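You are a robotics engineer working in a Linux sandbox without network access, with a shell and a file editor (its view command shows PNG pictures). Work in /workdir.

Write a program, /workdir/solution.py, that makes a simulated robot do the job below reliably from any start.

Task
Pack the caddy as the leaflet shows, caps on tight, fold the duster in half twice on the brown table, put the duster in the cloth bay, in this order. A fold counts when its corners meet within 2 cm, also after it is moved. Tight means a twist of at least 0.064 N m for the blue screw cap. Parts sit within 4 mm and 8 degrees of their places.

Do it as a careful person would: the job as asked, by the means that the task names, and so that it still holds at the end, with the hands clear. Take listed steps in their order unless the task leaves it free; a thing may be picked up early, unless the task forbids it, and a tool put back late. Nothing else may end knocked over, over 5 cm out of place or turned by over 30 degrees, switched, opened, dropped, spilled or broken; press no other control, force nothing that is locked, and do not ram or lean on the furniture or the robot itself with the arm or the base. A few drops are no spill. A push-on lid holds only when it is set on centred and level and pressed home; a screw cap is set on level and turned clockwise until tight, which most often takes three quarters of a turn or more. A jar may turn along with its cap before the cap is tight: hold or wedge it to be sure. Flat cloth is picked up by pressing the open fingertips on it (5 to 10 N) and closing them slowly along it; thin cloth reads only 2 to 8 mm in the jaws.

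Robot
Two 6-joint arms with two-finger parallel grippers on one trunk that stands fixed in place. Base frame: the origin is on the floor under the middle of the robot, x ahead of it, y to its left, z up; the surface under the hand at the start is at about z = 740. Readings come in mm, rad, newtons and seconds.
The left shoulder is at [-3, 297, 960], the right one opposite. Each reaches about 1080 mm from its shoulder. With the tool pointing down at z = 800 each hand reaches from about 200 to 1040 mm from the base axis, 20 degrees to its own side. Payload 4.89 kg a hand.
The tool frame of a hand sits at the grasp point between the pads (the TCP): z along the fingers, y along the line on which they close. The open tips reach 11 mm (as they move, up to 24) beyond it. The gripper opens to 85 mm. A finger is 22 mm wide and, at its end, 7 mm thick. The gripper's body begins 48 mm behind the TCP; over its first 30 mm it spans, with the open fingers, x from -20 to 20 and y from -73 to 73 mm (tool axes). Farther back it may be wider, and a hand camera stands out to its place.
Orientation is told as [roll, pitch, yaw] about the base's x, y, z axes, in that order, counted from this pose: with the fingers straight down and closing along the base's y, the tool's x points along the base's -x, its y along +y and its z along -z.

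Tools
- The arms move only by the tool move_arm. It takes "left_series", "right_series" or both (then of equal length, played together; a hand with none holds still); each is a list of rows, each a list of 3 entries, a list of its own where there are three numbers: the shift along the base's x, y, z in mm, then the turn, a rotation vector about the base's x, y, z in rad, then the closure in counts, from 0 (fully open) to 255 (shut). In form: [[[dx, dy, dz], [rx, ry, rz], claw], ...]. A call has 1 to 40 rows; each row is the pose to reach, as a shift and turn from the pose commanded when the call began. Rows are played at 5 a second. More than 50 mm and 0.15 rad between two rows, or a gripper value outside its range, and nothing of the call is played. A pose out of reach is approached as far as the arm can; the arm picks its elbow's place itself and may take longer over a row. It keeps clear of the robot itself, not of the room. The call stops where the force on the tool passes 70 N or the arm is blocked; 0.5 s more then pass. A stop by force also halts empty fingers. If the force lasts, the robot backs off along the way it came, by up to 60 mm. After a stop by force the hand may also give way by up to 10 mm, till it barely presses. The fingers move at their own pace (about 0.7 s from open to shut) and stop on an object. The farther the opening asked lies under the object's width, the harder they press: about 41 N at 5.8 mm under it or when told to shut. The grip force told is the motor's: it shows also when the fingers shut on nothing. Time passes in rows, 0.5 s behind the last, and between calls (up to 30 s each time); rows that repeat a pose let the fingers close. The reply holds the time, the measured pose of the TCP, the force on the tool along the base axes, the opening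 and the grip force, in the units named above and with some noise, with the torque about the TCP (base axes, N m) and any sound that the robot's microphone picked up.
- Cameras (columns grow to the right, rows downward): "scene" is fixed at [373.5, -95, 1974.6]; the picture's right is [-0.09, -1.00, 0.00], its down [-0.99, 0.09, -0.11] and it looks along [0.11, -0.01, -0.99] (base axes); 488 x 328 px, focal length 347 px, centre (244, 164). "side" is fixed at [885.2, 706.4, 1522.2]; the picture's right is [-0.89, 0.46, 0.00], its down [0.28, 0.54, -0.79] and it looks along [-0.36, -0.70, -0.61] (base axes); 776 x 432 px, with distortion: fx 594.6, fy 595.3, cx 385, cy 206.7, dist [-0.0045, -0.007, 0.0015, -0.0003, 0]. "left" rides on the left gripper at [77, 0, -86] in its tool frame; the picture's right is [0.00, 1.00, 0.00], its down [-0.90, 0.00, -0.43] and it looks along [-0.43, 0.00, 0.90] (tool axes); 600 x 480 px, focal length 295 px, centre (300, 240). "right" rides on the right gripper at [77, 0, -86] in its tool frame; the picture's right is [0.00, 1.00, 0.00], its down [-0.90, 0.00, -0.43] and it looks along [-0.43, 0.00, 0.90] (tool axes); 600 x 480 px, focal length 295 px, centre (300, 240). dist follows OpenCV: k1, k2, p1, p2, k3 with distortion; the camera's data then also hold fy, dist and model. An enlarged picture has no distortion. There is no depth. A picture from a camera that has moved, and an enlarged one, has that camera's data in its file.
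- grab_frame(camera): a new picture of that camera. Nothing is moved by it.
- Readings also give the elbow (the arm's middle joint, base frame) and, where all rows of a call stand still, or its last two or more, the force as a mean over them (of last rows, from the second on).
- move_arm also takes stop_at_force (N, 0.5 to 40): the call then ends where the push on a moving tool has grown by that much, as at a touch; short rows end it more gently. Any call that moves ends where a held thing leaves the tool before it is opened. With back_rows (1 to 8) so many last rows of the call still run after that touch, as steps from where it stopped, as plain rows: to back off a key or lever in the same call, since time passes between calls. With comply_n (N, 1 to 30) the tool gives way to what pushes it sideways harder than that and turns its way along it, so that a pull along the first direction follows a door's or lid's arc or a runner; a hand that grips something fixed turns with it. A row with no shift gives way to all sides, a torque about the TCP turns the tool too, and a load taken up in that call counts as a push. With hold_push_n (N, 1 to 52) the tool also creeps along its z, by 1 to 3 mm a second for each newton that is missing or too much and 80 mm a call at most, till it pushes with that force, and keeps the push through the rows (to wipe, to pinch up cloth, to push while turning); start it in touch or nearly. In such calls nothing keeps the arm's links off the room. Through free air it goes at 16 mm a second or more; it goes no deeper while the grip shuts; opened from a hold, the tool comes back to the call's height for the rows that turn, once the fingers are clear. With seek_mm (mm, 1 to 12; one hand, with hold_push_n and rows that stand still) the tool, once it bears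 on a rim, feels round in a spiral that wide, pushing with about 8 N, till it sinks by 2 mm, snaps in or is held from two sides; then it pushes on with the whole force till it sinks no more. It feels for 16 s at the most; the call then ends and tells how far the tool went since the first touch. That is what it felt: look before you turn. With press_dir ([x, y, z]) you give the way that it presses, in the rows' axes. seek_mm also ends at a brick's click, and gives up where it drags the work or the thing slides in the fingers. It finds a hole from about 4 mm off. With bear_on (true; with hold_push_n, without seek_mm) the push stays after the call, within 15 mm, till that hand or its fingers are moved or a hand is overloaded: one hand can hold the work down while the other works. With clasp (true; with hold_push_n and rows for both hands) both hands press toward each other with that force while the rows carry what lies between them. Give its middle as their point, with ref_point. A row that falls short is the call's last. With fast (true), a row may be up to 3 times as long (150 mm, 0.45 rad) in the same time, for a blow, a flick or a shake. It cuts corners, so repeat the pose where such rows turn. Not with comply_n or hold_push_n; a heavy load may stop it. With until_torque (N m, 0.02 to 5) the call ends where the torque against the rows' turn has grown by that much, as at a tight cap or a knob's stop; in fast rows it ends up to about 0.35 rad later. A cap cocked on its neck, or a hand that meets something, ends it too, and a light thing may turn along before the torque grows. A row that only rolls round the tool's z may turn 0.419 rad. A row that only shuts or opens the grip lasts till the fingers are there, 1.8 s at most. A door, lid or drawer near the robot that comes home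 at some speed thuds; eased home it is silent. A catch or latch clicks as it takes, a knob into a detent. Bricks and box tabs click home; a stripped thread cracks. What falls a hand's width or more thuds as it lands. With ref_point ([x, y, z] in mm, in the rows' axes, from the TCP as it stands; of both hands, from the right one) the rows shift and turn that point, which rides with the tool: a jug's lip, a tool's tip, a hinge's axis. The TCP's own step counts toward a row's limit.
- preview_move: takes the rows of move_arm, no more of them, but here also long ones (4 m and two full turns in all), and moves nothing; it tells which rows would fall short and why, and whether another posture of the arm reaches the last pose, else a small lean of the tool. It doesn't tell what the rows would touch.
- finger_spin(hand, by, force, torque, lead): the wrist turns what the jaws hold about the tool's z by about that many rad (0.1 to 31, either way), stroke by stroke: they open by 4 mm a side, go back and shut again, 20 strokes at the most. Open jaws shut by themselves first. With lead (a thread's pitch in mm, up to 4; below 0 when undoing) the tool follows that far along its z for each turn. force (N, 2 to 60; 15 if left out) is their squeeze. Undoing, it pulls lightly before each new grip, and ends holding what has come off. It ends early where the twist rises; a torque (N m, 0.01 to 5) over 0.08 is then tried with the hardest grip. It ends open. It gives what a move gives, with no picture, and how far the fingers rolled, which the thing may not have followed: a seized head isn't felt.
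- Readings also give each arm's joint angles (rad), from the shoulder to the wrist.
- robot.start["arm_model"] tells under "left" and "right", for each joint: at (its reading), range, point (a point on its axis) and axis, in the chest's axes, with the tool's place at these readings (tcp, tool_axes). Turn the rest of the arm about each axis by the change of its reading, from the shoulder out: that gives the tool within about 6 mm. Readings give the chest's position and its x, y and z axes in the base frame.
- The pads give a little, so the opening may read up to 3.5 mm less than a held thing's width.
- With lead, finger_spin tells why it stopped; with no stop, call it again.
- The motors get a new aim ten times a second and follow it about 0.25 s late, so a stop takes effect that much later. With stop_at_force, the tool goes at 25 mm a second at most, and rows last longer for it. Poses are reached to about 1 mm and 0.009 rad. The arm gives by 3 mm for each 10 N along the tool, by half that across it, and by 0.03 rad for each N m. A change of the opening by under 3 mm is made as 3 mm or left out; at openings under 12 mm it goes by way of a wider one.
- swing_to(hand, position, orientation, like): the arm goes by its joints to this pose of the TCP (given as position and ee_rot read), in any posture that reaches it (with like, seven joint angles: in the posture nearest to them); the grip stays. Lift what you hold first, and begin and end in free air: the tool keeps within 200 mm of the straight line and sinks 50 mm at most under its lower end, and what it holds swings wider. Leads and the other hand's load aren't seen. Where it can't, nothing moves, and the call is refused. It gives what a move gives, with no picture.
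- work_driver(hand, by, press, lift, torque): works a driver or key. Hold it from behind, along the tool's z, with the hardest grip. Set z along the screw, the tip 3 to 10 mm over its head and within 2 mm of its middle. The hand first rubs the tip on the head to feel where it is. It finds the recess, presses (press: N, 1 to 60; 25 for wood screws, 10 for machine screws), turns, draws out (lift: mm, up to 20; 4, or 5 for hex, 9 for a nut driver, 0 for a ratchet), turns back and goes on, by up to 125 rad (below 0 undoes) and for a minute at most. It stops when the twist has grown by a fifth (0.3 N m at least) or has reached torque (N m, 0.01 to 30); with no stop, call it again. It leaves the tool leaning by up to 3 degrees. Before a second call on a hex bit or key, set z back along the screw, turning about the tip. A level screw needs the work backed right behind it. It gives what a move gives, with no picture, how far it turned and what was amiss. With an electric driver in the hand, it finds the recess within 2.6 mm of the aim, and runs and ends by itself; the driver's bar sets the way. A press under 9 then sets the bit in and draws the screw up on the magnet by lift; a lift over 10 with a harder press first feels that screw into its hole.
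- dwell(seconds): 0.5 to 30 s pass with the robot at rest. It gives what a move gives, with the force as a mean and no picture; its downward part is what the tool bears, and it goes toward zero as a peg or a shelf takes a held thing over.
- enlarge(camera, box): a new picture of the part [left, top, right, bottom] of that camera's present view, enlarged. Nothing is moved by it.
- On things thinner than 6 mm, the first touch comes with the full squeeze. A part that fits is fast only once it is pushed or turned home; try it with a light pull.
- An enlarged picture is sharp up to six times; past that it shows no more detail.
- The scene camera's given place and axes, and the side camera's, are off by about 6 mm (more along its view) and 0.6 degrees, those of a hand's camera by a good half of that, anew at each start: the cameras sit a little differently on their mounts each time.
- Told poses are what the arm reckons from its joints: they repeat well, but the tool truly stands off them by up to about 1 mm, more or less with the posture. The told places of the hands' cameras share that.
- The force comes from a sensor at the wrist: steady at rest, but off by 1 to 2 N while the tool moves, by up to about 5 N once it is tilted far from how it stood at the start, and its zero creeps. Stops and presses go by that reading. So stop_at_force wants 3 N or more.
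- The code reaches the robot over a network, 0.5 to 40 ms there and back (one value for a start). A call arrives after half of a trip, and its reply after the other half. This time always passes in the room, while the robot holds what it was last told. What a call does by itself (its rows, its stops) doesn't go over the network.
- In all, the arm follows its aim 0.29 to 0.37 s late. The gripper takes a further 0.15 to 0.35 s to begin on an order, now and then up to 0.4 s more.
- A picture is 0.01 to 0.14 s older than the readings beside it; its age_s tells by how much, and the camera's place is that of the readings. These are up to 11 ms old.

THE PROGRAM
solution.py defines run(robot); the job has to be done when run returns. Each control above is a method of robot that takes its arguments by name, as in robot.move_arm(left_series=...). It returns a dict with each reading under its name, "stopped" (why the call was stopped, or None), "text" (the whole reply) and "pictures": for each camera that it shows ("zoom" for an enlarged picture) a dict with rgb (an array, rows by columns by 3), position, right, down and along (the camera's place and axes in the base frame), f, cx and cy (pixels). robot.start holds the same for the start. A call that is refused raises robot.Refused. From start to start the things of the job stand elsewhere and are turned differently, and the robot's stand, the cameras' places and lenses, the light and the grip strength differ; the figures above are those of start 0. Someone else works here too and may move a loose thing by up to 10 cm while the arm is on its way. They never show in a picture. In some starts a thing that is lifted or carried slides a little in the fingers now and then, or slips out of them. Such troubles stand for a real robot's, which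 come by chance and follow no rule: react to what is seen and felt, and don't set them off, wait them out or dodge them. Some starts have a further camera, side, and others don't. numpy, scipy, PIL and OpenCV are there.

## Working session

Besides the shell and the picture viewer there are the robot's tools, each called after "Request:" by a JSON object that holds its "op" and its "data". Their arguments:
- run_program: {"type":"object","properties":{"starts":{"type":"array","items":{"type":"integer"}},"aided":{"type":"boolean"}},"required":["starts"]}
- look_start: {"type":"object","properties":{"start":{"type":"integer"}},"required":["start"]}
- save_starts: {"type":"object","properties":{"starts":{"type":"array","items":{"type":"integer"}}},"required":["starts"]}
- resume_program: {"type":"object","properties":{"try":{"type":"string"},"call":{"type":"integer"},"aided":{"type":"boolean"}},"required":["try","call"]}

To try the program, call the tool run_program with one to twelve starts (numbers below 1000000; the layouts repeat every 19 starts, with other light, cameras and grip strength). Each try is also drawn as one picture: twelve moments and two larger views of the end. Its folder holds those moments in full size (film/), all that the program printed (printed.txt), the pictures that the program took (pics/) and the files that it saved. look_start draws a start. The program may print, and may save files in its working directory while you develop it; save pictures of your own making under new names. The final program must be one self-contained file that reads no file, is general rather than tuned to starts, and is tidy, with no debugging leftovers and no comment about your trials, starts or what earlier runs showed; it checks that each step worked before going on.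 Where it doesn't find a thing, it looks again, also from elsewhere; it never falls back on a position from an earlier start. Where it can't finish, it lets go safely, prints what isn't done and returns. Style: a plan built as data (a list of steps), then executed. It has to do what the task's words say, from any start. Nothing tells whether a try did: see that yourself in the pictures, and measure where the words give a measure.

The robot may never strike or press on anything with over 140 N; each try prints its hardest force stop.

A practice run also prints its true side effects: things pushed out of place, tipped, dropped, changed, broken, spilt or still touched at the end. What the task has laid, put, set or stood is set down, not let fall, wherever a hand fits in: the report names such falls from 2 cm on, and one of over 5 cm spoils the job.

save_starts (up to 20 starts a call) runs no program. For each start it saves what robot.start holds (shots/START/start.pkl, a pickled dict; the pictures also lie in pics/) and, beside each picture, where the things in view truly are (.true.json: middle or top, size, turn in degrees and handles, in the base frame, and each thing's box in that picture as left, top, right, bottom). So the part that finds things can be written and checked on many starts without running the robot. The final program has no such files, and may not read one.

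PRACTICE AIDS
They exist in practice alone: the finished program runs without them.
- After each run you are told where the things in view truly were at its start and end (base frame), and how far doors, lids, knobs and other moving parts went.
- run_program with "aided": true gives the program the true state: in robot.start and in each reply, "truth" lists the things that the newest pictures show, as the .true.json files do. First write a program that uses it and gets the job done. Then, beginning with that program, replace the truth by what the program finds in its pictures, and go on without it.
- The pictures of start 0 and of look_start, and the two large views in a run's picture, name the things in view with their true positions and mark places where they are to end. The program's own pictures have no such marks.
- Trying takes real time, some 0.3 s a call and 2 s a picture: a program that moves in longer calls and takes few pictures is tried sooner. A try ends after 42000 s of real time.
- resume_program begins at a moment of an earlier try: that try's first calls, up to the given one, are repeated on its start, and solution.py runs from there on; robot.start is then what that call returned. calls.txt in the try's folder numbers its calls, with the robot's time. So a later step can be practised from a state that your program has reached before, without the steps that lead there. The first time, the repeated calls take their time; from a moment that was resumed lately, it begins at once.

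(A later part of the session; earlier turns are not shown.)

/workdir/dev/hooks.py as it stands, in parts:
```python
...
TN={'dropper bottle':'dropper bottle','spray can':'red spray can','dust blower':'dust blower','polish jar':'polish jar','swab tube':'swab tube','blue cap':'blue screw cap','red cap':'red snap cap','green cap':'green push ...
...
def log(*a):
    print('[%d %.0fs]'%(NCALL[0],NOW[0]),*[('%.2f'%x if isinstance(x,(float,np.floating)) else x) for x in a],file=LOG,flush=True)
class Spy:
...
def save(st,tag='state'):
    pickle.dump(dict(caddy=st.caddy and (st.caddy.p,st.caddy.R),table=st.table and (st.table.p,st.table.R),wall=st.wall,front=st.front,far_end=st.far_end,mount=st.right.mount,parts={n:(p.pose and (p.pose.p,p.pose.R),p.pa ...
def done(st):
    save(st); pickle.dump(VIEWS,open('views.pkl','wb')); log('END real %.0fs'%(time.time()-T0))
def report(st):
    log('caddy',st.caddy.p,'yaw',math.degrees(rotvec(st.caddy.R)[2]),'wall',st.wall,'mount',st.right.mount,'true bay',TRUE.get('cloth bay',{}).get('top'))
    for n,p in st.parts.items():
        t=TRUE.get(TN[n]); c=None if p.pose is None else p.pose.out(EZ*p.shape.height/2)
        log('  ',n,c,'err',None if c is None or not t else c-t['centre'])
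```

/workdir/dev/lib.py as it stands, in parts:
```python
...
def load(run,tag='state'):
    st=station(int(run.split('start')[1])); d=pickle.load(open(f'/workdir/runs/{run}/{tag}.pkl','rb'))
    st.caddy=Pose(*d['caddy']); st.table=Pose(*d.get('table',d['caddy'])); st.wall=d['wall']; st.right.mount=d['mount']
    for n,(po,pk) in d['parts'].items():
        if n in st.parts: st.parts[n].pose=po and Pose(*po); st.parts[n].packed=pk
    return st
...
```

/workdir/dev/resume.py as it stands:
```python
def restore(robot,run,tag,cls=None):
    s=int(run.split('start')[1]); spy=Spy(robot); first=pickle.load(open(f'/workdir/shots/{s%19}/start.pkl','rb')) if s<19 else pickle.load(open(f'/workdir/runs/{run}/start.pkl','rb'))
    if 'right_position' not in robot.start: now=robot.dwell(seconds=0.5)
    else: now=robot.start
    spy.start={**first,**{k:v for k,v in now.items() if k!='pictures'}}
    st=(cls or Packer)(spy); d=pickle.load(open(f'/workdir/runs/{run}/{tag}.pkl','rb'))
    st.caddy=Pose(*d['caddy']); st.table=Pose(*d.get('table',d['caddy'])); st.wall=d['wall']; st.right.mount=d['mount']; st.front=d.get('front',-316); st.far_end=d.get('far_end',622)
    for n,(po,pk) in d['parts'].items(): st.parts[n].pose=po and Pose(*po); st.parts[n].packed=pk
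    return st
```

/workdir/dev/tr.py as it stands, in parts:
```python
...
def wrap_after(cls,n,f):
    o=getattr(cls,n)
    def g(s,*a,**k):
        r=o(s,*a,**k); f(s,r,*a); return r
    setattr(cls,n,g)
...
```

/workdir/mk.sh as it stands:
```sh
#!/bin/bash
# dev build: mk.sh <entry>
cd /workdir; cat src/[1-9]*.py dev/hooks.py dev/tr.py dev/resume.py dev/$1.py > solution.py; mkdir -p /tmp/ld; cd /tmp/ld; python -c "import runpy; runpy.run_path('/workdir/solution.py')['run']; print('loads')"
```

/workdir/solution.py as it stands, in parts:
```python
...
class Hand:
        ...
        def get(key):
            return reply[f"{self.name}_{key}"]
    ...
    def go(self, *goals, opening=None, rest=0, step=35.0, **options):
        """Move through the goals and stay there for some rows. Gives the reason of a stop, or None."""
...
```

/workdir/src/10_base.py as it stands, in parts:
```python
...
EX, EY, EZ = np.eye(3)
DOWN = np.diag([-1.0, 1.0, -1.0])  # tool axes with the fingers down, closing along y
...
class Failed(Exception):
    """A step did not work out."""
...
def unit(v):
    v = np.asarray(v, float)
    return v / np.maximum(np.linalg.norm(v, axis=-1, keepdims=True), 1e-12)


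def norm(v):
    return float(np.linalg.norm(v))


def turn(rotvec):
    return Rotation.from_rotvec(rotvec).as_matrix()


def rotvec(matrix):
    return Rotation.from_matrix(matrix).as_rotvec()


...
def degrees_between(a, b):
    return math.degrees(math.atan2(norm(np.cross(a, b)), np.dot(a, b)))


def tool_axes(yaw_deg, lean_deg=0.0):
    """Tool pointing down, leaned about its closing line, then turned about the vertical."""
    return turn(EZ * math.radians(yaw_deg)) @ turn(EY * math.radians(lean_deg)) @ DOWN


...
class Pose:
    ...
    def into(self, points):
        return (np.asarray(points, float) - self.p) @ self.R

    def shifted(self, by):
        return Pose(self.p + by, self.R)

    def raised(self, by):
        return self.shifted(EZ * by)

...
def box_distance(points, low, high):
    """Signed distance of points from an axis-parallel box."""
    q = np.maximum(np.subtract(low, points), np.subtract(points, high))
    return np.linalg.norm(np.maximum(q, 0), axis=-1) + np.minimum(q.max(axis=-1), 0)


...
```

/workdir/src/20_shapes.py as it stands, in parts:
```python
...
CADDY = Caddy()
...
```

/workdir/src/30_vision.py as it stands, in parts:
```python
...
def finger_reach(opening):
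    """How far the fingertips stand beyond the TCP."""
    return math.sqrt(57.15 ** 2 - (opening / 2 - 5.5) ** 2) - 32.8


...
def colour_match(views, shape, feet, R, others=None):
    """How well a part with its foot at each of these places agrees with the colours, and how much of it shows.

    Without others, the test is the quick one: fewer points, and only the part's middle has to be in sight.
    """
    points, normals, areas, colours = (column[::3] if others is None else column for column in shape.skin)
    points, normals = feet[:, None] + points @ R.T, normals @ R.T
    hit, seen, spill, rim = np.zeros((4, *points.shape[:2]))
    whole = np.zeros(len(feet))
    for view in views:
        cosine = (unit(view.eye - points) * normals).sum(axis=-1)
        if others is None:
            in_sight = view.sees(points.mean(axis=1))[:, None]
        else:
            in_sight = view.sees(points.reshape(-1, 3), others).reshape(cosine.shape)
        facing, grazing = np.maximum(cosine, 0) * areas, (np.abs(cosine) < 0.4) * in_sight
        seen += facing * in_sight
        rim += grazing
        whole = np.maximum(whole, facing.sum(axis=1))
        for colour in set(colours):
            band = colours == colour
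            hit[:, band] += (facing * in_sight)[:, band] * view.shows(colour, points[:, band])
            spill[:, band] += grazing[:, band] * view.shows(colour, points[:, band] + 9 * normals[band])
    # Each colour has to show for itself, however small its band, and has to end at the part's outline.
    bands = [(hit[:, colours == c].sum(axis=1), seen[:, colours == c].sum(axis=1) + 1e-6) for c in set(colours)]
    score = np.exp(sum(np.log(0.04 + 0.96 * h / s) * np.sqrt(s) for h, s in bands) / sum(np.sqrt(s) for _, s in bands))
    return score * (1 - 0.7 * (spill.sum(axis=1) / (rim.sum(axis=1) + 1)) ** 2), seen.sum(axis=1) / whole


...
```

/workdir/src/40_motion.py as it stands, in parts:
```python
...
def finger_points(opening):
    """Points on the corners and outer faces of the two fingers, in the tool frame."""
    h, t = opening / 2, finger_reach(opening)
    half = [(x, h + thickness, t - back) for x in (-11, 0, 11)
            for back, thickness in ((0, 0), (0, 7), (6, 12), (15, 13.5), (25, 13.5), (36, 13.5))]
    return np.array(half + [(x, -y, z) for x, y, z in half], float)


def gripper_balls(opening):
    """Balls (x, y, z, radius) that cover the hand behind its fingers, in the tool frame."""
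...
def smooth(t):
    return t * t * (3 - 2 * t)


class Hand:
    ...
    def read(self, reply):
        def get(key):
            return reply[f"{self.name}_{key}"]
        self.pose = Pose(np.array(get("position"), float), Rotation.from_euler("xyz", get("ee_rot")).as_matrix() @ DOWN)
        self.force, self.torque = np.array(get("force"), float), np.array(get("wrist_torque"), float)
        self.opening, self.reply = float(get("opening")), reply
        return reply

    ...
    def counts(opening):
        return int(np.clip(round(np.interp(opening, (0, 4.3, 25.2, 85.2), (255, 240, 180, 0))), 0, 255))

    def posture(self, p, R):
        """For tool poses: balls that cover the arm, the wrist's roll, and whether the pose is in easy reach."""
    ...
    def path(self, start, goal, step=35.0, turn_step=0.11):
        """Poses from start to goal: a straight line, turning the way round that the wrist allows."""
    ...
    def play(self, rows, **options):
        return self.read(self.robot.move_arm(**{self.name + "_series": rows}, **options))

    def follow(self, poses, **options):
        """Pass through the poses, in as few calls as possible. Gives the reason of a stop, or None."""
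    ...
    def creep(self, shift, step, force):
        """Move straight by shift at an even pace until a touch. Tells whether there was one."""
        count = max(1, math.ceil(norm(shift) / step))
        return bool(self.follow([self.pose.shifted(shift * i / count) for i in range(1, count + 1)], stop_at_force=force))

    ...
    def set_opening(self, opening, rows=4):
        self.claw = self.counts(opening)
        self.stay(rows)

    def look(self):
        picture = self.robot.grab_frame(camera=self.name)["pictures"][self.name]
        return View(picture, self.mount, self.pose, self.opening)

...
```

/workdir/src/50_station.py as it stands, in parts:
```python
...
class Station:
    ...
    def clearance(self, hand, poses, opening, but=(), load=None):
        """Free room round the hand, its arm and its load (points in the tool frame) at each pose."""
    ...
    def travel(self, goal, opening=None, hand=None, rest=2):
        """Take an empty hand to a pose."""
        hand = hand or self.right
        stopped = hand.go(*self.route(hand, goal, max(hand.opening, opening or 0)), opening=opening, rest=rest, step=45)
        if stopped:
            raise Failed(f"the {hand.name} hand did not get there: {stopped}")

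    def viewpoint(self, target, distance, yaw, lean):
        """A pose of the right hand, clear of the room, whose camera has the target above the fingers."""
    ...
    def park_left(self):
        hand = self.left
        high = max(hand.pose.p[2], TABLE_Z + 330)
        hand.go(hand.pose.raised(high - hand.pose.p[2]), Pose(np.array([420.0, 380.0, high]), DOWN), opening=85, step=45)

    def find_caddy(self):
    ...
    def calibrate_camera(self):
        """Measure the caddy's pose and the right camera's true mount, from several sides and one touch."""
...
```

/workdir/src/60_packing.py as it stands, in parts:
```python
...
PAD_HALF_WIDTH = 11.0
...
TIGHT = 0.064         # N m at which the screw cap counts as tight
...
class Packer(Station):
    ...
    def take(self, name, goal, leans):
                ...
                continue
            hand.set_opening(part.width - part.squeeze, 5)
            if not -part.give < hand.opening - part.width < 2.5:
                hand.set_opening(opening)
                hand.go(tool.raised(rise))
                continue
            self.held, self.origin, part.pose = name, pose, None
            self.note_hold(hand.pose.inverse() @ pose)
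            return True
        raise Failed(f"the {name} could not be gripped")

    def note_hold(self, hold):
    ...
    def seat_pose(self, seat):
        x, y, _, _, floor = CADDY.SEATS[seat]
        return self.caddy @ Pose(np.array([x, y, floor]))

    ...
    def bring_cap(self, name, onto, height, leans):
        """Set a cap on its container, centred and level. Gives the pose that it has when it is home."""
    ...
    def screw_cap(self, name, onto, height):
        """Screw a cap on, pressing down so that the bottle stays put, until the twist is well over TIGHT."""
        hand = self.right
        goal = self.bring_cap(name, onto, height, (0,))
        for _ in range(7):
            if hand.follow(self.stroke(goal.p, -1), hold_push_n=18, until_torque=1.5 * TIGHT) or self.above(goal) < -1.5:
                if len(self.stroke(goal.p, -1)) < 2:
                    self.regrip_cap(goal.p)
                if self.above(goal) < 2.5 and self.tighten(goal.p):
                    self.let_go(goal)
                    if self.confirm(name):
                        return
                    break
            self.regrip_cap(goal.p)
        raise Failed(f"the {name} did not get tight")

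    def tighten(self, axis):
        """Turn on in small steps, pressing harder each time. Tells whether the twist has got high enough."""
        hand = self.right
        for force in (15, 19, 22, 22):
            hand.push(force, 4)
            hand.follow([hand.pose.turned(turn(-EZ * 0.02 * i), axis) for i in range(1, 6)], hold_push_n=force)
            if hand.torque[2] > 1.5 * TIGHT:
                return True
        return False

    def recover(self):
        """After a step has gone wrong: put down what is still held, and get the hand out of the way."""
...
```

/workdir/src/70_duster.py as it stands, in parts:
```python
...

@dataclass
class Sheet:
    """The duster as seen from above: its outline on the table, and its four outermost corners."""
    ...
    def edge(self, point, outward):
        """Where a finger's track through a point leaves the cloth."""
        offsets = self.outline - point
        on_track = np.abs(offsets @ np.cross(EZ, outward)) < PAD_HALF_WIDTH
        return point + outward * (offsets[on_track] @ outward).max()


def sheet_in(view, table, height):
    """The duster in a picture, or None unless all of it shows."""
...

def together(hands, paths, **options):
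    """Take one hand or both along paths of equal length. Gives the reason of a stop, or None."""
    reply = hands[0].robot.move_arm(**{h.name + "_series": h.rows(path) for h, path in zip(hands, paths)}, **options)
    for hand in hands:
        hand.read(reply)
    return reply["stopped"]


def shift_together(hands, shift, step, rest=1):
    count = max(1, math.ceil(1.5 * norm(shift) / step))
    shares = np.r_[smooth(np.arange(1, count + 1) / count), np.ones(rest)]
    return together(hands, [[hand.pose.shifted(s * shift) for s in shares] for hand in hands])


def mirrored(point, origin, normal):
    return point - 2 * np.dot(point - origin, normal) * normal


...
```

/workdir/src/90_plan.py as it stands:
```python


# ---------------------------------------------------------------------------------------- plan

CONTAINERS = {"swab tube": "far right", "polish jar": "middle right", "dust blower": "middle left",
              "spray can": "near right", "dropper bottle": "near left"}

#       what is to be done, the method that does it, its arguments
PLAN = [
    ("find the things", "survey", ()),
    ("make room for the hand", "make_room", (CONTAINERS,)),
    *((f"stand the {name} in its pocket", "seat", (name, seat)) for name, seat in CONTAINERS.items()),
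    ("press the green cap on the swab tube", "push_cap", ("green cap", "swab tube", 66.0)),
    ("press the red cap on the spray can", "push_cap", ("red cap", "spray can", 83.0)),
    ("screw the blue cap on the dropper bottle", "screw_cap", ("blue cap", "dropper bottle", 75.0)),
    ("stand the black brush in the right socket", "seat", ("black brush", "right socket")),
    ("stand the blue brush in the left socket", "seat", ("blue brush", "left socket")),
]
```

```bash
cd /workdir && cp src/70_duster.py dev/old70.py && python - <<'E'
s=open('src/70_duster.py').read()
head=s[:s.index('@dataclass\nclass Pinch')]
head=head.replace('''def together(hands, paths, **options):
    """Take one hand or both along paths of equal length. Gives the reason of a stop, or None."""
    reply = hands[0].robot.move_arm(**{h.name + "_series": h.rows(path) for h, path in zip(hands, paths)}, **options)
    for hand in hands:
        hand.read(reply)
    return reply["stopped"]
''','''def play_together(hands, series, **options):
    reply = hands[0].robot.move_arm(**{hand.name + "_series": rows for hand, rows in zip(hands, series)}, **options)
    for hand in hands:
        hand.read(reply)
    return reply["stopped"]


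def together(hands, paths, **options):
    """Take one hand or both along paths of equal length. Gives the reason of a stop, or None."""
    for first in range(0, len(paths[0]), 40):
        stopped = play_together(hands, [hand.rows(path[first:first + 40]) for hand, path in zip(hands, paths)], **options)
        if stopped:
            return stopped
    return None
''')
body='''def closing_along(direction, side):
    """Tool pointing down and closing along a level direction, with its camera to the left (side 1) or right of it."""
    x = side * np.cross(EZ, direction)
    return np.c_[x, np.cross(-EZ, x), -EZ]


@dataclass
class Fold:
    opening: float  # of the jaws as they are set on the cloth
    inset: float    # from a corner along the edge to the pinch
    short: tuple    # each pinch is laid down this far short of its place, as the hem springs out
    height: float   # of the fingertips as they let go, and the opening then
    sweep: float    # they then move on by this much, to turn the hem over


FIRST_FOLD = Fold(36, 62, (14, 20), 16, 45)
SECOND_FOLD = Fold(42, 80, (26,), 20, 52)
PRESS = 7.0
OVERHANG = 22.0  # the duster's near edge is slid this far over the table's, so that a finger gets under the folds
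HOOK = dict(depth=14.0, tilt=50, push=14.0, H=70.0, h=10.0, release=14, sweep=16)


class Folder(Packer):
    """Folds the duster and lays it in the cloth bay."""

    def __init__(self, robot):
        super().__init__(robot)
        self.duster_at = None  # where the duster's middle should be by now
        self.depth = None      # of the duster spread flat, from its near edge to its far edge
        self.crease = None     # a point of the first crease, and the way from it to the near edge

    def find_duster(self, distance, height=1.0):
        """Measure the duster from above, from farther off if need be."""
        target = self.table.out((-80, 440, 0)) if self.duster_at is None else self.duster_at
        for more, yaw, nearer in ((0, 0, 0), (50, 0, 50), (90, 0, 0), (50, 30, -60), (90, -40, 60)):
            try:
                self.travel(self.viewpoint(target - nearer * self.table.R[:, 0], distance + more, yaw, 8), opening=85, rest=3)
            except Failed:
                continue
            sheet = sheet_in(self.right.look(), self.table, height)
            if sheet is not None:
                self.duster_at = sheet.middle
                return sheet
        raise Failed("the duster was not found")

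    def touch_down(self, hands, points, tools, opening, force):
        """Set the fingertips on the cloth."""
        poses = [Pose(point + EZ * (finger_reach(opening) + 6), R) for point, R in zip(points, tools)]
        for hand, pose in reversed(list(zip(hands, poses))):
            self.travel(pose.raised(70), opening, hand, rest=0)
        shift_together(hands, -70 * EZ, 25, 2)
        for _ in range(3):
            together(hands, [[hand.pose] * 6 for hand in hands], hold_push_n=force)
            if min(hand.force[2] for hand in hands) > force - 2:
                break

    def feel_table_edge(self):
        hand = self.right
        outside = self.table @ Pose(np.array([self.front - PAD_HALF_WIDTH - 14, 420, finger_reach(0) - 12]), DOWN)
        self.travel(outside.raised(60), opening=0, rest=0)
        hand.go(outside, step=20, rest=1)
        if hand.creep(28 * self.table.R[:, 0], 1.2, 3.5):
            self.front = self.table.into(hand.pose.p)[0] + PAD_HALF_WIDTH
        hand.go(outside, outside.raised(60), step=20)

    def draw_to_edge(self):
        """Slide the duster square to the table, until its near edge stands out over the table's."""
        self.feel_table_edge()
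        sheet, hands, toward = self.find_duster(450), [self.left, self.right], -self.table.R[:, 0]
        self.depth, inset, deep = norm(sheet.ahead), 55.0, OVERHANG + 16
        ahead, left = unit(sheet.ahead), unit(sheet.leftward)
        starts = [sheet.near_left - inset * left + deep * ahead, sheet.near_right + inset * left + deep * ahead]
        first = self.table.out((self.front - OVERHANG + deep, self.far_end - inset - 6, 0))
        ends = [first, first - norm(starts[0] - starts[1]) * self.table.R[:, 1]]
        self.touch_down(hands, starts, [closing_along(toward, side) for side in (-1, 1)], 0, PRESS - 1)
        count = math.ceil(max(norm(b - a) for a, b in zip(starts, ends)) / 7)
        shares = np.r_[smooth(np.arange(1, count + 1) / count), 1]
        together(hands, [[hand.pose.shifted(s * (b - a)) for s in shares] for hand, a, b in zip(hands, starts, ends)],
                 hold_push_n=PRESS - 1)
        shift_together(hands, 90 * EZ, 25, 0)
        self.duster_at = np.mean(ends, axis=0) - toward * (self.depth / 2 - deep)
        self.park_left()

    def fold(self, hands, edges, sides, crease, way, how):
        """Pinch up the cloth at points of its edge, carry them over a crease, and stroke the hem flat."""
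        points = [edge + way * (how.opening / 2 - 3) for edge in edges]
        self.touch_down(hands, points, [closing_along(way, side) for side in sides], how.opening, PRESS)
        count = int(how.opening / 7) + 3
        claws = np.r_[np.linspace(hands[0].claw, 255, count + 1)[1:], 255, 255]
        rows = [[(way * min(i / (count - 1), 1) * (how.opening / 2 + 1)).tolist(), [0, 0, 0], int(claw)]
                for i, claw in enumerate(claws)]
        play_together(hands, [rows] * len(hands), hold_push_n=PRESS)
        paths = []
        for hand, short in zip(hands, how.short):
            hand.claw, start = 255, hand.pose
            goal = mirrored(start.p, crease, way) - way * short
            goal[2] = self.table_z + finger_reach(0) + how.height
            paths.append([Pose(start.p + (goal - start.p) * smooth(t) + EZ * 100 * math.sin(math.pi * t) ** 0.9, start.R)
                          for t in np.linspace(0, 1, 24)[1:]])
        together(hands, paths)
        for hand in hands:
            hand.claw = hand.counts(how.height)
        shift_together(hands, 0 * EZ, 1, 4)
        shift_together(hands, way * how.sweep, 8)
        shift_together(hands, 90 * EZ, 35, 0)

    def first_fold(self):
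        sheet = self.find_duster(450)
        across = unit(sheet.far_left - sheet.far_right)
        way, inset = np.cross(EZ, across), FIRST_FOLD.inset
        edges = [sheet.edge(point, -way) for point in (sheet.far_left - inset * across, sheet.far_right + inset * across)]
        self.crease = (sheet.far_left + sheet.far_right + way * self.depth) / 2, way
        self.fold([self.left, self.right], edges, (-1, 1), *self.crease, FIRST_FOLD)
        self.duster_at = self.crease[0] + way * self.depth / 4
        self.park_left()

    def second_fold(self):
        sheet = self.find_duster(380, 4)
        point, toward = self.crease
        way, point = np.cross(EZ, toward), point + toward * (self.depth / 2 - SECOND_FOLD.inset)
        left, right = sheet.edge(point, -way), sheet.edge(point, way)
        self.fold([self.right], [left], (-1,), (left + right) / 2, way, SECOND_FOLD)
        self.duster_at = (left + 3 * right) / 4

    def hook_poses(self, hem):
        """Tool axes, opening, and the way of the lower fingertip under the four corners, whose right edge is at hem."""
        options, depth = [], HOOK["depth"]
        for tilt, yaw, lean in itertools.product(range(30, HOOK["tilt"] + 1, 5), (-20, -10, 0, 10), (0, 10, 20, 30)):
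            R = self.table.R @ turn(EZ * math.radians(yaw)) @ turn(EY * math.radians(lean)) @ turn(EX * math.radians(tilt)) @ DOWN
            opening = min(85.0, (depth + 26) / R[2, 1])
            shape, balls = on_pad(np.zeros(3), self.table.R.T @ R, opening), gripper_balls(opening)
            points = np.vstack([np.c_[finger_points(opening), np.zeros(30 + 6)], balls])
            for out in range(10, 22):
                slab = box_distance(shape.out(points[:, :3]), (out, -999, -999), (999, 999, depth)) - points[:, 3]
                if slab.min() > 1.5:
                    under = hem + depth * math.tan(math.radians(tilt)) + 2
                    tips = self.table.out([(self.front - out, v, z) for v, z in (
                        (hem - 18, 50), (hem - 18, -depth), (under, -depth), (under + HOOK["push"], 1))])
                    options.append((tilt - 2 * out - 0.15 * lean - 0.1 * abs(yaw), R, opening, tips))
                    break
        for _, R, opening, tips in sorted(options, key=lambda option: -option[0]):
            poses = [on_pad(tip, R, opening) for tip in tips] + [on_pad(tips[-1], R, 4)]
            if self.right.posture(np.array([pose.p for pose in poses]), np.array([R] * len(poses)))[2].all():
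                return R, opening, tips
        raise Failed("the hand cannot get under the duster")

    def grip_corners(self):
        """Put one finger under the four corners where they stand out over the table's edge, and shut the other on them."""
        hand, outline = self.right, self.table.into(self.find_duster(300, 4).outline)
        hem = outline[outline[:, 0] < self.front + 5, 1].min()
        R, opening, tips = self.hook_poses(hem)
        poses = [on_pad(tip, R, opening) for tip in tips]
        self.travel(poses[0], opening, rest=0)
        hand.go(poses[1].raised(HOOK["depth"] + 8), step=20)
        hand.creep(poses[1].p - hand.pose.p, 4, 8)
        hand.go(*poses[1:3], step=8)
        hand.go(poses[3], step=6, rest=1)
        openings = np.r_[np.linspace(opening, 0, 9)[1:], 0, 0]
        hand.play([hand.rows([on_pad(tips[-1], R, max(w, 4))])[0][:2] + [hand.counts(w)] for w in openings])
        hand.claw = 255

    def draw_into_bay(self):
        """Tow the duster by its corners along the bay's diagonal, and let go of them in the far right corner."""
        hand, bay = self.right, self.caddy @ Pose(CADDY.BAY)
        start, end = hand.pose.out(EZ * finger_reach(0)), bay.out((54, -56, HOOK["h"]))
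        controls = np.array([start, start + self.table.R @ (10, -190, 0), end - bay.R @ (160, -160, 0), end])
        t = np.linspace(0, 1, 400)[:, None]
        curve = sum(math.comb(3, i) * t ** i * (1 - t) ** (3 - i) * point for i, point in enumerate(controls))
        along = np.r_[0, np.cumsum(np.linalg.norm(np.diff(curve, axis=0), axis=1))]
        curve[:, 2] = np.interp(along, (0, 70, along[-1] - 90, along[-1]), (start[2], *[self.table_z + HOOK["H"]] * 2, end[2]))
        ends = [bay.R @ tool_axes(yaw, -lean) for lean in range(0, 36, 5) for yaw in (90, 75, 60)]
        room = self.clearance(hand, [on_pad(end, R, 0) for R in ends], 0.0)
        last = ends[int(np.argmax(np.minimum(room, 8)))]
        poses = []
        for s in smooth(np.linspace(0, 1, 57)[1:]) * along[-1]:
            upright = turn(smooth(min(s / 90, 1)) * rotvec(self.table.R @ DOWN @ hand.pose.R.T)) @ hand.pose.R
            R = turn(smooth(np.clip((s - 40) / (0.6 * along[-1]), 0, 1)) * rotvec(last @ DOWN.T @ self.table.R.T)) @ upright
            poses.append(on_pad(curve[np.searchsorted(along, s - 1e-6)], R, 0))
        hand.follow(poses + poses[-1:])

    def release_corners(self):
        hand, bay = self.right, self.caddy @ Pose(CADDY.BAY)
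        hand.set_opening(HOOK["release"])
        hand.go(hand.pose.shifted(bay.R @ (HOOK["sweep"], 0, 3)), step=6)
        hand.go(hand.pose.raised(130))
        self.duster_at = bay.p


def on_pad(point, R, opening):
    """The tool's pose with the tip of the pad of its finger on the -y side at a point."""
    return Pose(point - R @ (0, -opening / 2, finger_reach(opening)), R)
'''
open('src/70_duster.py','w').write(head+body)

s=open('src/90_plan.py').read()
s=s.replace('''("blue brush", "left socket")),
]''','''("blue brush", "left socket")),
    ("draw the duster to the table's edge", "draw_to_edge", ()),
    ("fold the duster in half", "first_fold", ()),
    ("fold the duster in half again", "second_fold", ()),
    ("grip", "grip_corners", ()),
    ("tow", "draw_into_bay", ()),
    ("release", "release_corners", ()),
]''')
open('src/90_plan.py','w').write(s)
s=open('src/30_vision.py').read()
s=s.replace("whole = np.zeros(len(feet))","whole = np.full(len(feet), 1e-6)")
open('src/30_vision.py','w').write(s)
E
cat > /tmp/t.py <<'E'
exec(open('/workdir/dev/lib.py').read())
class R_:
    def __init__(s,st): s.start=st
for cx,cy in ((609,-360),(609,-410),(609,-460),(659,-410),(709,-460),(759,-510),(759,-360)):
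    st=Folder(R_(pickle.load(open('/workdir/shots/0/start.pkl','rb')))); st.table=st.caddy=Pose(np.array([cx,cy,740.])); st.wall=-255; st.front=-310; st.far_end=622
    for n,seat in {"swab tube": "far right", "polish jar": "middle right", "dust blower": "middle left","spray can": "near right", "dropper bottle": "near left","black brush":"right socket","blue brush":"left socket"}.items(): st.parts[n].pose=st.seat_pose(seat)
    h=st.right
    try: R,w,tips=st.hook_poses(293)
    except Failed as e: print(cx,cy,e); continue
    print(cx,cy,'z',R[:,2],'y',R[:,1],'w',round(w),st.table.into(tips)[2:].round().tolist())
    h.pose=on_pad(tips[-1],R,4); out=[]; h.follow=lambda poses: out.extend(poses); st.draw_into_bay()
    room=st.clearance(h,out,3.); print('   room',room.min().round(),room[-1].round(),out[-1].R[:,0],out[-1].axis,'steps',max(norm(a.p-b.p) for a,b in zip(out,out[1:])),max(norm(rotvec(a.R@b.R.T)) for a,b in zip(out,out[1:])))
    P=np.array([st.table.into(x.out(EZ*23.8)) for x in out])[:,:2]; A=P[0]+(113,113); mx=0
    for a,b in zip(P,P[1:]):
        if norm(b-a)>1: mx=max(mx,degrees_between(np.r_[b-a,0],np.r_[a-A,0]))
        A=b-160*unit(b-A)
    print('   heading',np.degrees(np.arctan2(*(P[-1]-A)[::-1])).round(),'max pull',round(mx),P[::8].round().tolist())
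E
python /tmp/t.py
```

```text
609 -360 z [ 0.    0.64 -0.77] y [0.   0.77 0.64] w 62 [[-323.0, 307.0, -14.0], [-323.0, 321.0, 1.0]]
   room 10.0 10.0 [-0.26 -0.97  0.  ] [-0.  0. -1.] steps 14.590455832565432 0.09792105653372017
   heading -41.0 max pull 60 [[-323.0, 321.0], [-318.0, 287.0], [-284.0, 220.0], [-200.0, 164.0], [-100.0, 123.0], [-15.0, 77.0], [38.0, 36.0], [54.0, 21.0]]
609 -410 z [-0.04  0.59 -0.81] y [0.24 0.79 0.56] w 71 [[-323.0, 305.0, -14.0], [-323.0, 319.0, 1.0]]
   room 10.0 10.0 [-0.26 -0.97 -0.  ] [-0.  0. -1.] steps 14.224640341066047 0.09763987445783744
   heading -41.0 max pull 61 [[-322.0, 319.0], [-318.0, 285.0], [-284.0, 218.0], [-200.0, 163.0], [-100.0, 122.0], [-15.0, 77.0], [39.0, 35.0], [54.0, 21.0]]
609 -460 z [-0.14  0.57 -0.81] y [0.1  0.82 0.56] w 71 [[-325.0, 305.0, -14.0], [-325.0, 319.0, 1.0]]
   room 10.0 10.0 [-0.26 -0.97 -0.  ] [-0.  0. -1.] steps 14.319610265620508 0.09007567607597392
   heading -40.0 max pull 61 [[-325.0, 319.0], [-320.0, 285.0], [-285.0, 217.0], [-201.0, 163.0], [-101.0, 122.0], [-16.0, 77.0], [38.0, 36.0], [54.0, 21.0]]
659 -410 z [ 0.06  0.8  -0.6 ] y [0.47 0.51 0.72] w 56 [[-323.0, 312.0, -14.0], [-323.0, 326.0, 1.0]]
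   room 7.0 10.0 [-0.26 -0.97  0.  ] [-0. -0. -1.] steps 14.218840163831747 0.15138610643084985
   heading -41.0 max pull 60 [[-322.0, 325.0], [-317.0, 291.0], [-283.0, 223.0], [-199.0, 167.0], [-100.0, 124.0], [-15.0, 78.0], [38.0, 36.0], [54.0, 21.0]]
709 -460 z [ 0.13  0.75 -0.64] y [0.11 0.63 0.77] w 52 [[-323.0, 312.0, -14.0], [-323.0, 326.0, 1.0]]
   room 10.0 10.0 [-0.26 -0.97  0.  ] [ 0. -0. -1.] steps 14.248897900852185 0.1266138027084784
   heading -41.0 max pull 60 [[-323.0, 325.0], [-318.0, 291.0], [-284.0, 223.0], [-200.0, 167.0], [-100.0, 124.0], [-15.0, 78.0], [38.0, 36.0], [54.0, 21.0]]
759 -510 z [ 0.26  0.72 -0.64] y [0.22 0.6  0.77] w 52 [[-322.0, 312.0, -14.0], [-322.0, 326.0, 1.0]]
   room 10.0 10.0 [-0.26 -0.97  0.  ] [ 0. -0. -1.] steps 14.204465241189498 0.13481475557091815
   heading -41.0 max pull 60 [[-322.0, 325.0], [-317.0, 291.0], [-283.0, 223.0], [-199.0, 167.0], [-100.0, 124.0], [-15.0, 78.0], [38.0, 36.0], [54.0, 21.0]]
759 -360 z [ 0.26  0.72 -0.64] y [0.22 0.6  0.77] w 52 [[-322.0, 312.0, -14.0], [-322.0, 326.0, 1.0]]
   room -7.0 10.0 [-0.26 -0.97  0.  ] [ 0. -0. -1.] steps 14.204465241189508 0.13481475557091807
   heading -41.0 max pull 60 [[-322.0, 325.0], [-317.0, 291.0], [-283.0, 223.0], [-199.0, 167.0], [-100.0, 124.0], [-15.0, 78.0], [38.0, 36.0], [54.0, 21.0]]
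```

```bash
cd /workdir && python - <<'E'
s=open('src/60_packing.py').read()
s=s.replace('''            return True
        raise Failed(f"the {name} could not be gripped")''','''            return True
        part.pose = None
        raise Failed(f"the {name} could not be gripped")''')
s=s.replace('''        goal = self.bring_cap(name, onto, height, (0,))
''','''        goal = self.bring_cap(name, onto, height, (0,))
        slack = hand.torque[2]
''').replace("self.tighten(goal.p):","self.tighten(goal.p, slack):").replace("def tighten(self, axis):","def tighten(self, axis, slack):").replace("if hand.torque[2] > 1.5 * TIGHT:","if hand.torque[2] - slack > 1.5 * TIGHT:")
open('src/60_packing.py','w').write(s)
s=open('src/70_duster.py').read()
s=s.replace("np.linspace(0, 1, 57)","np.linspace(0, 1, 65)").replace("smooth(min(s / 90, 1))","smooth(min(s / 100, 1))")
open('src/70_duster.py','w').write(s)
E
cat > dev/full.py <<'E'
import json,glob,traceback
def corners(): return np.array(TRUE['duster']['own_corners'])
def layout():
    for s in range(19):
        for f in glob.glob(f'/workdir/shots/{s}/pics/*.true.json'):
            d=json.load(open(f))
            for t in (d if isinstance(d,list) else d.get('things',d)):
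                if t['name']=='duster' and np.abs(np.array(t['own_corners'])-corners()).max()<2.5: return s
def show(st,tag):
    if 'duster' not in TRUE: return log('##',tag)
    c=corners(); d=c[:,None]-c; D=TRUE['duster']
    log('##',tag,'3d %.0f'%np.linalg.norm(d,axis=-1).max(),'c1',st.table.into(c[1]).round().astype(int).tolist(),'rel',(c[[2,3,0]]-c[1]).round().astype(int).tolist(),'top',int(D['top_z']),'open',D['lies_open'],'w',st.right.opening)
def peek(st,tag): st.right.look(); show(st,tag)
wrap_after(Folder,'find_duster',lambda s,r,*a: show(s,'seen'))
wrap_after(Folder,'feel_table_edge',lambda s,r,*a: log('front',s.front))
wrap_after(Folder,'hook_poses',lambda s,r,*a: log('hook',a[0],r[0][:,2],r[0][:,1],r[1],s.table.into(r[2][2])))
PEEK=[None,0]
def peeky(n):
    o=getattr(Hand,n)
    def g(h,*a,**k):
        top=PEEK[1]==0; PEEK[1]+=1
        try: r=o(h,*a,**k)
        finally: PEEK[1]-=1
        if PEEK[0] and top: peek(*PEEK[0])
        return r
    setattr(Hand,n,g)
for n in('go','play','follow','set_opening'): peeky(n)
wrap_after(Folder,'hook_poses',lambda s,r,*a: PEEK.__setitem__(0,(s,'hook')))
def quick(st):
    st.find_caddy(); st.calibrate_camera(); st.wall=-255; st.front=-310; st.far_end=622
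    for n,p in st.parts.items():
        t=TRUE.get(TN[n])
        if t and p.stands: p.pose=Pose(np.r_[t['centre'][:2],740.])
def save2(st):
    save(st,'state_%03d'%NCALL[0]); pickle.dump(dict(duster_at=st.duster_at,depth=st.depth,crease=st.crease),open('duster_%03d.pkl'%NCALL[0],'wb'))
def variant(s):
    V=eval(open('/workdir/dev/variant').read()).get(s,{}); log('layout',s,V)
    for k,v in V.items():
        if k in HOOK: HOOK[k]=v
        else: globals()[k]=v
def steps(st,plan):
    for what,m,a in plan:
        for k in range(3):
            try:
                log('=====',what); PEEK[0]=(st,m) if m in('draw_into_bay','release_corners') else None
                getattr(st,m)(*a); save2(st); break
            except (Failed,st.robot.Refused) as e:
                log('FAILED',e); print('FAILED',what,e); PEEK[0]=None
                try: st.recover()
                except Failed as e: log('RECOVER FAILED',e)
        if m=='survey': report(st)
    PEEK[0]=None; st.find_duster(300,8); log('## end',(st.caddy@Pose(CADDY.BAY)).into(TRUE['duster']['centre']))
def run(robot):
    st=Folder(Spy(robot)); variant(layout())
    try: steps(st,PLAN)
    finally: done(st)
E
cat > dev/variant <<'E'
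{0:dict(OVERHANG=22),1:dict(OVERHANG=26,depth=20,H=100),2:dict(OVERHANG=22),3:dict(OVERHANG=18,H=55),4:dict(OVERHANG=26,depth=22,tilt=60),5:dict(OVERHANG=18,depth=18,H=100),
6:dict(OVERHANG=22,depth=22,push=8),7:dict(OVERHANG=18,H=100),8:dict(OVERHANG=22,depth=20,tilt=60,H=55),10:dict(OVERHANG=24),12:dict(OVERHANG=28,depth=26,tilt=60,H=100),16:dict(OVERHANG=20,push=20)}
E
./mk.sh full
```

```text
loads
```

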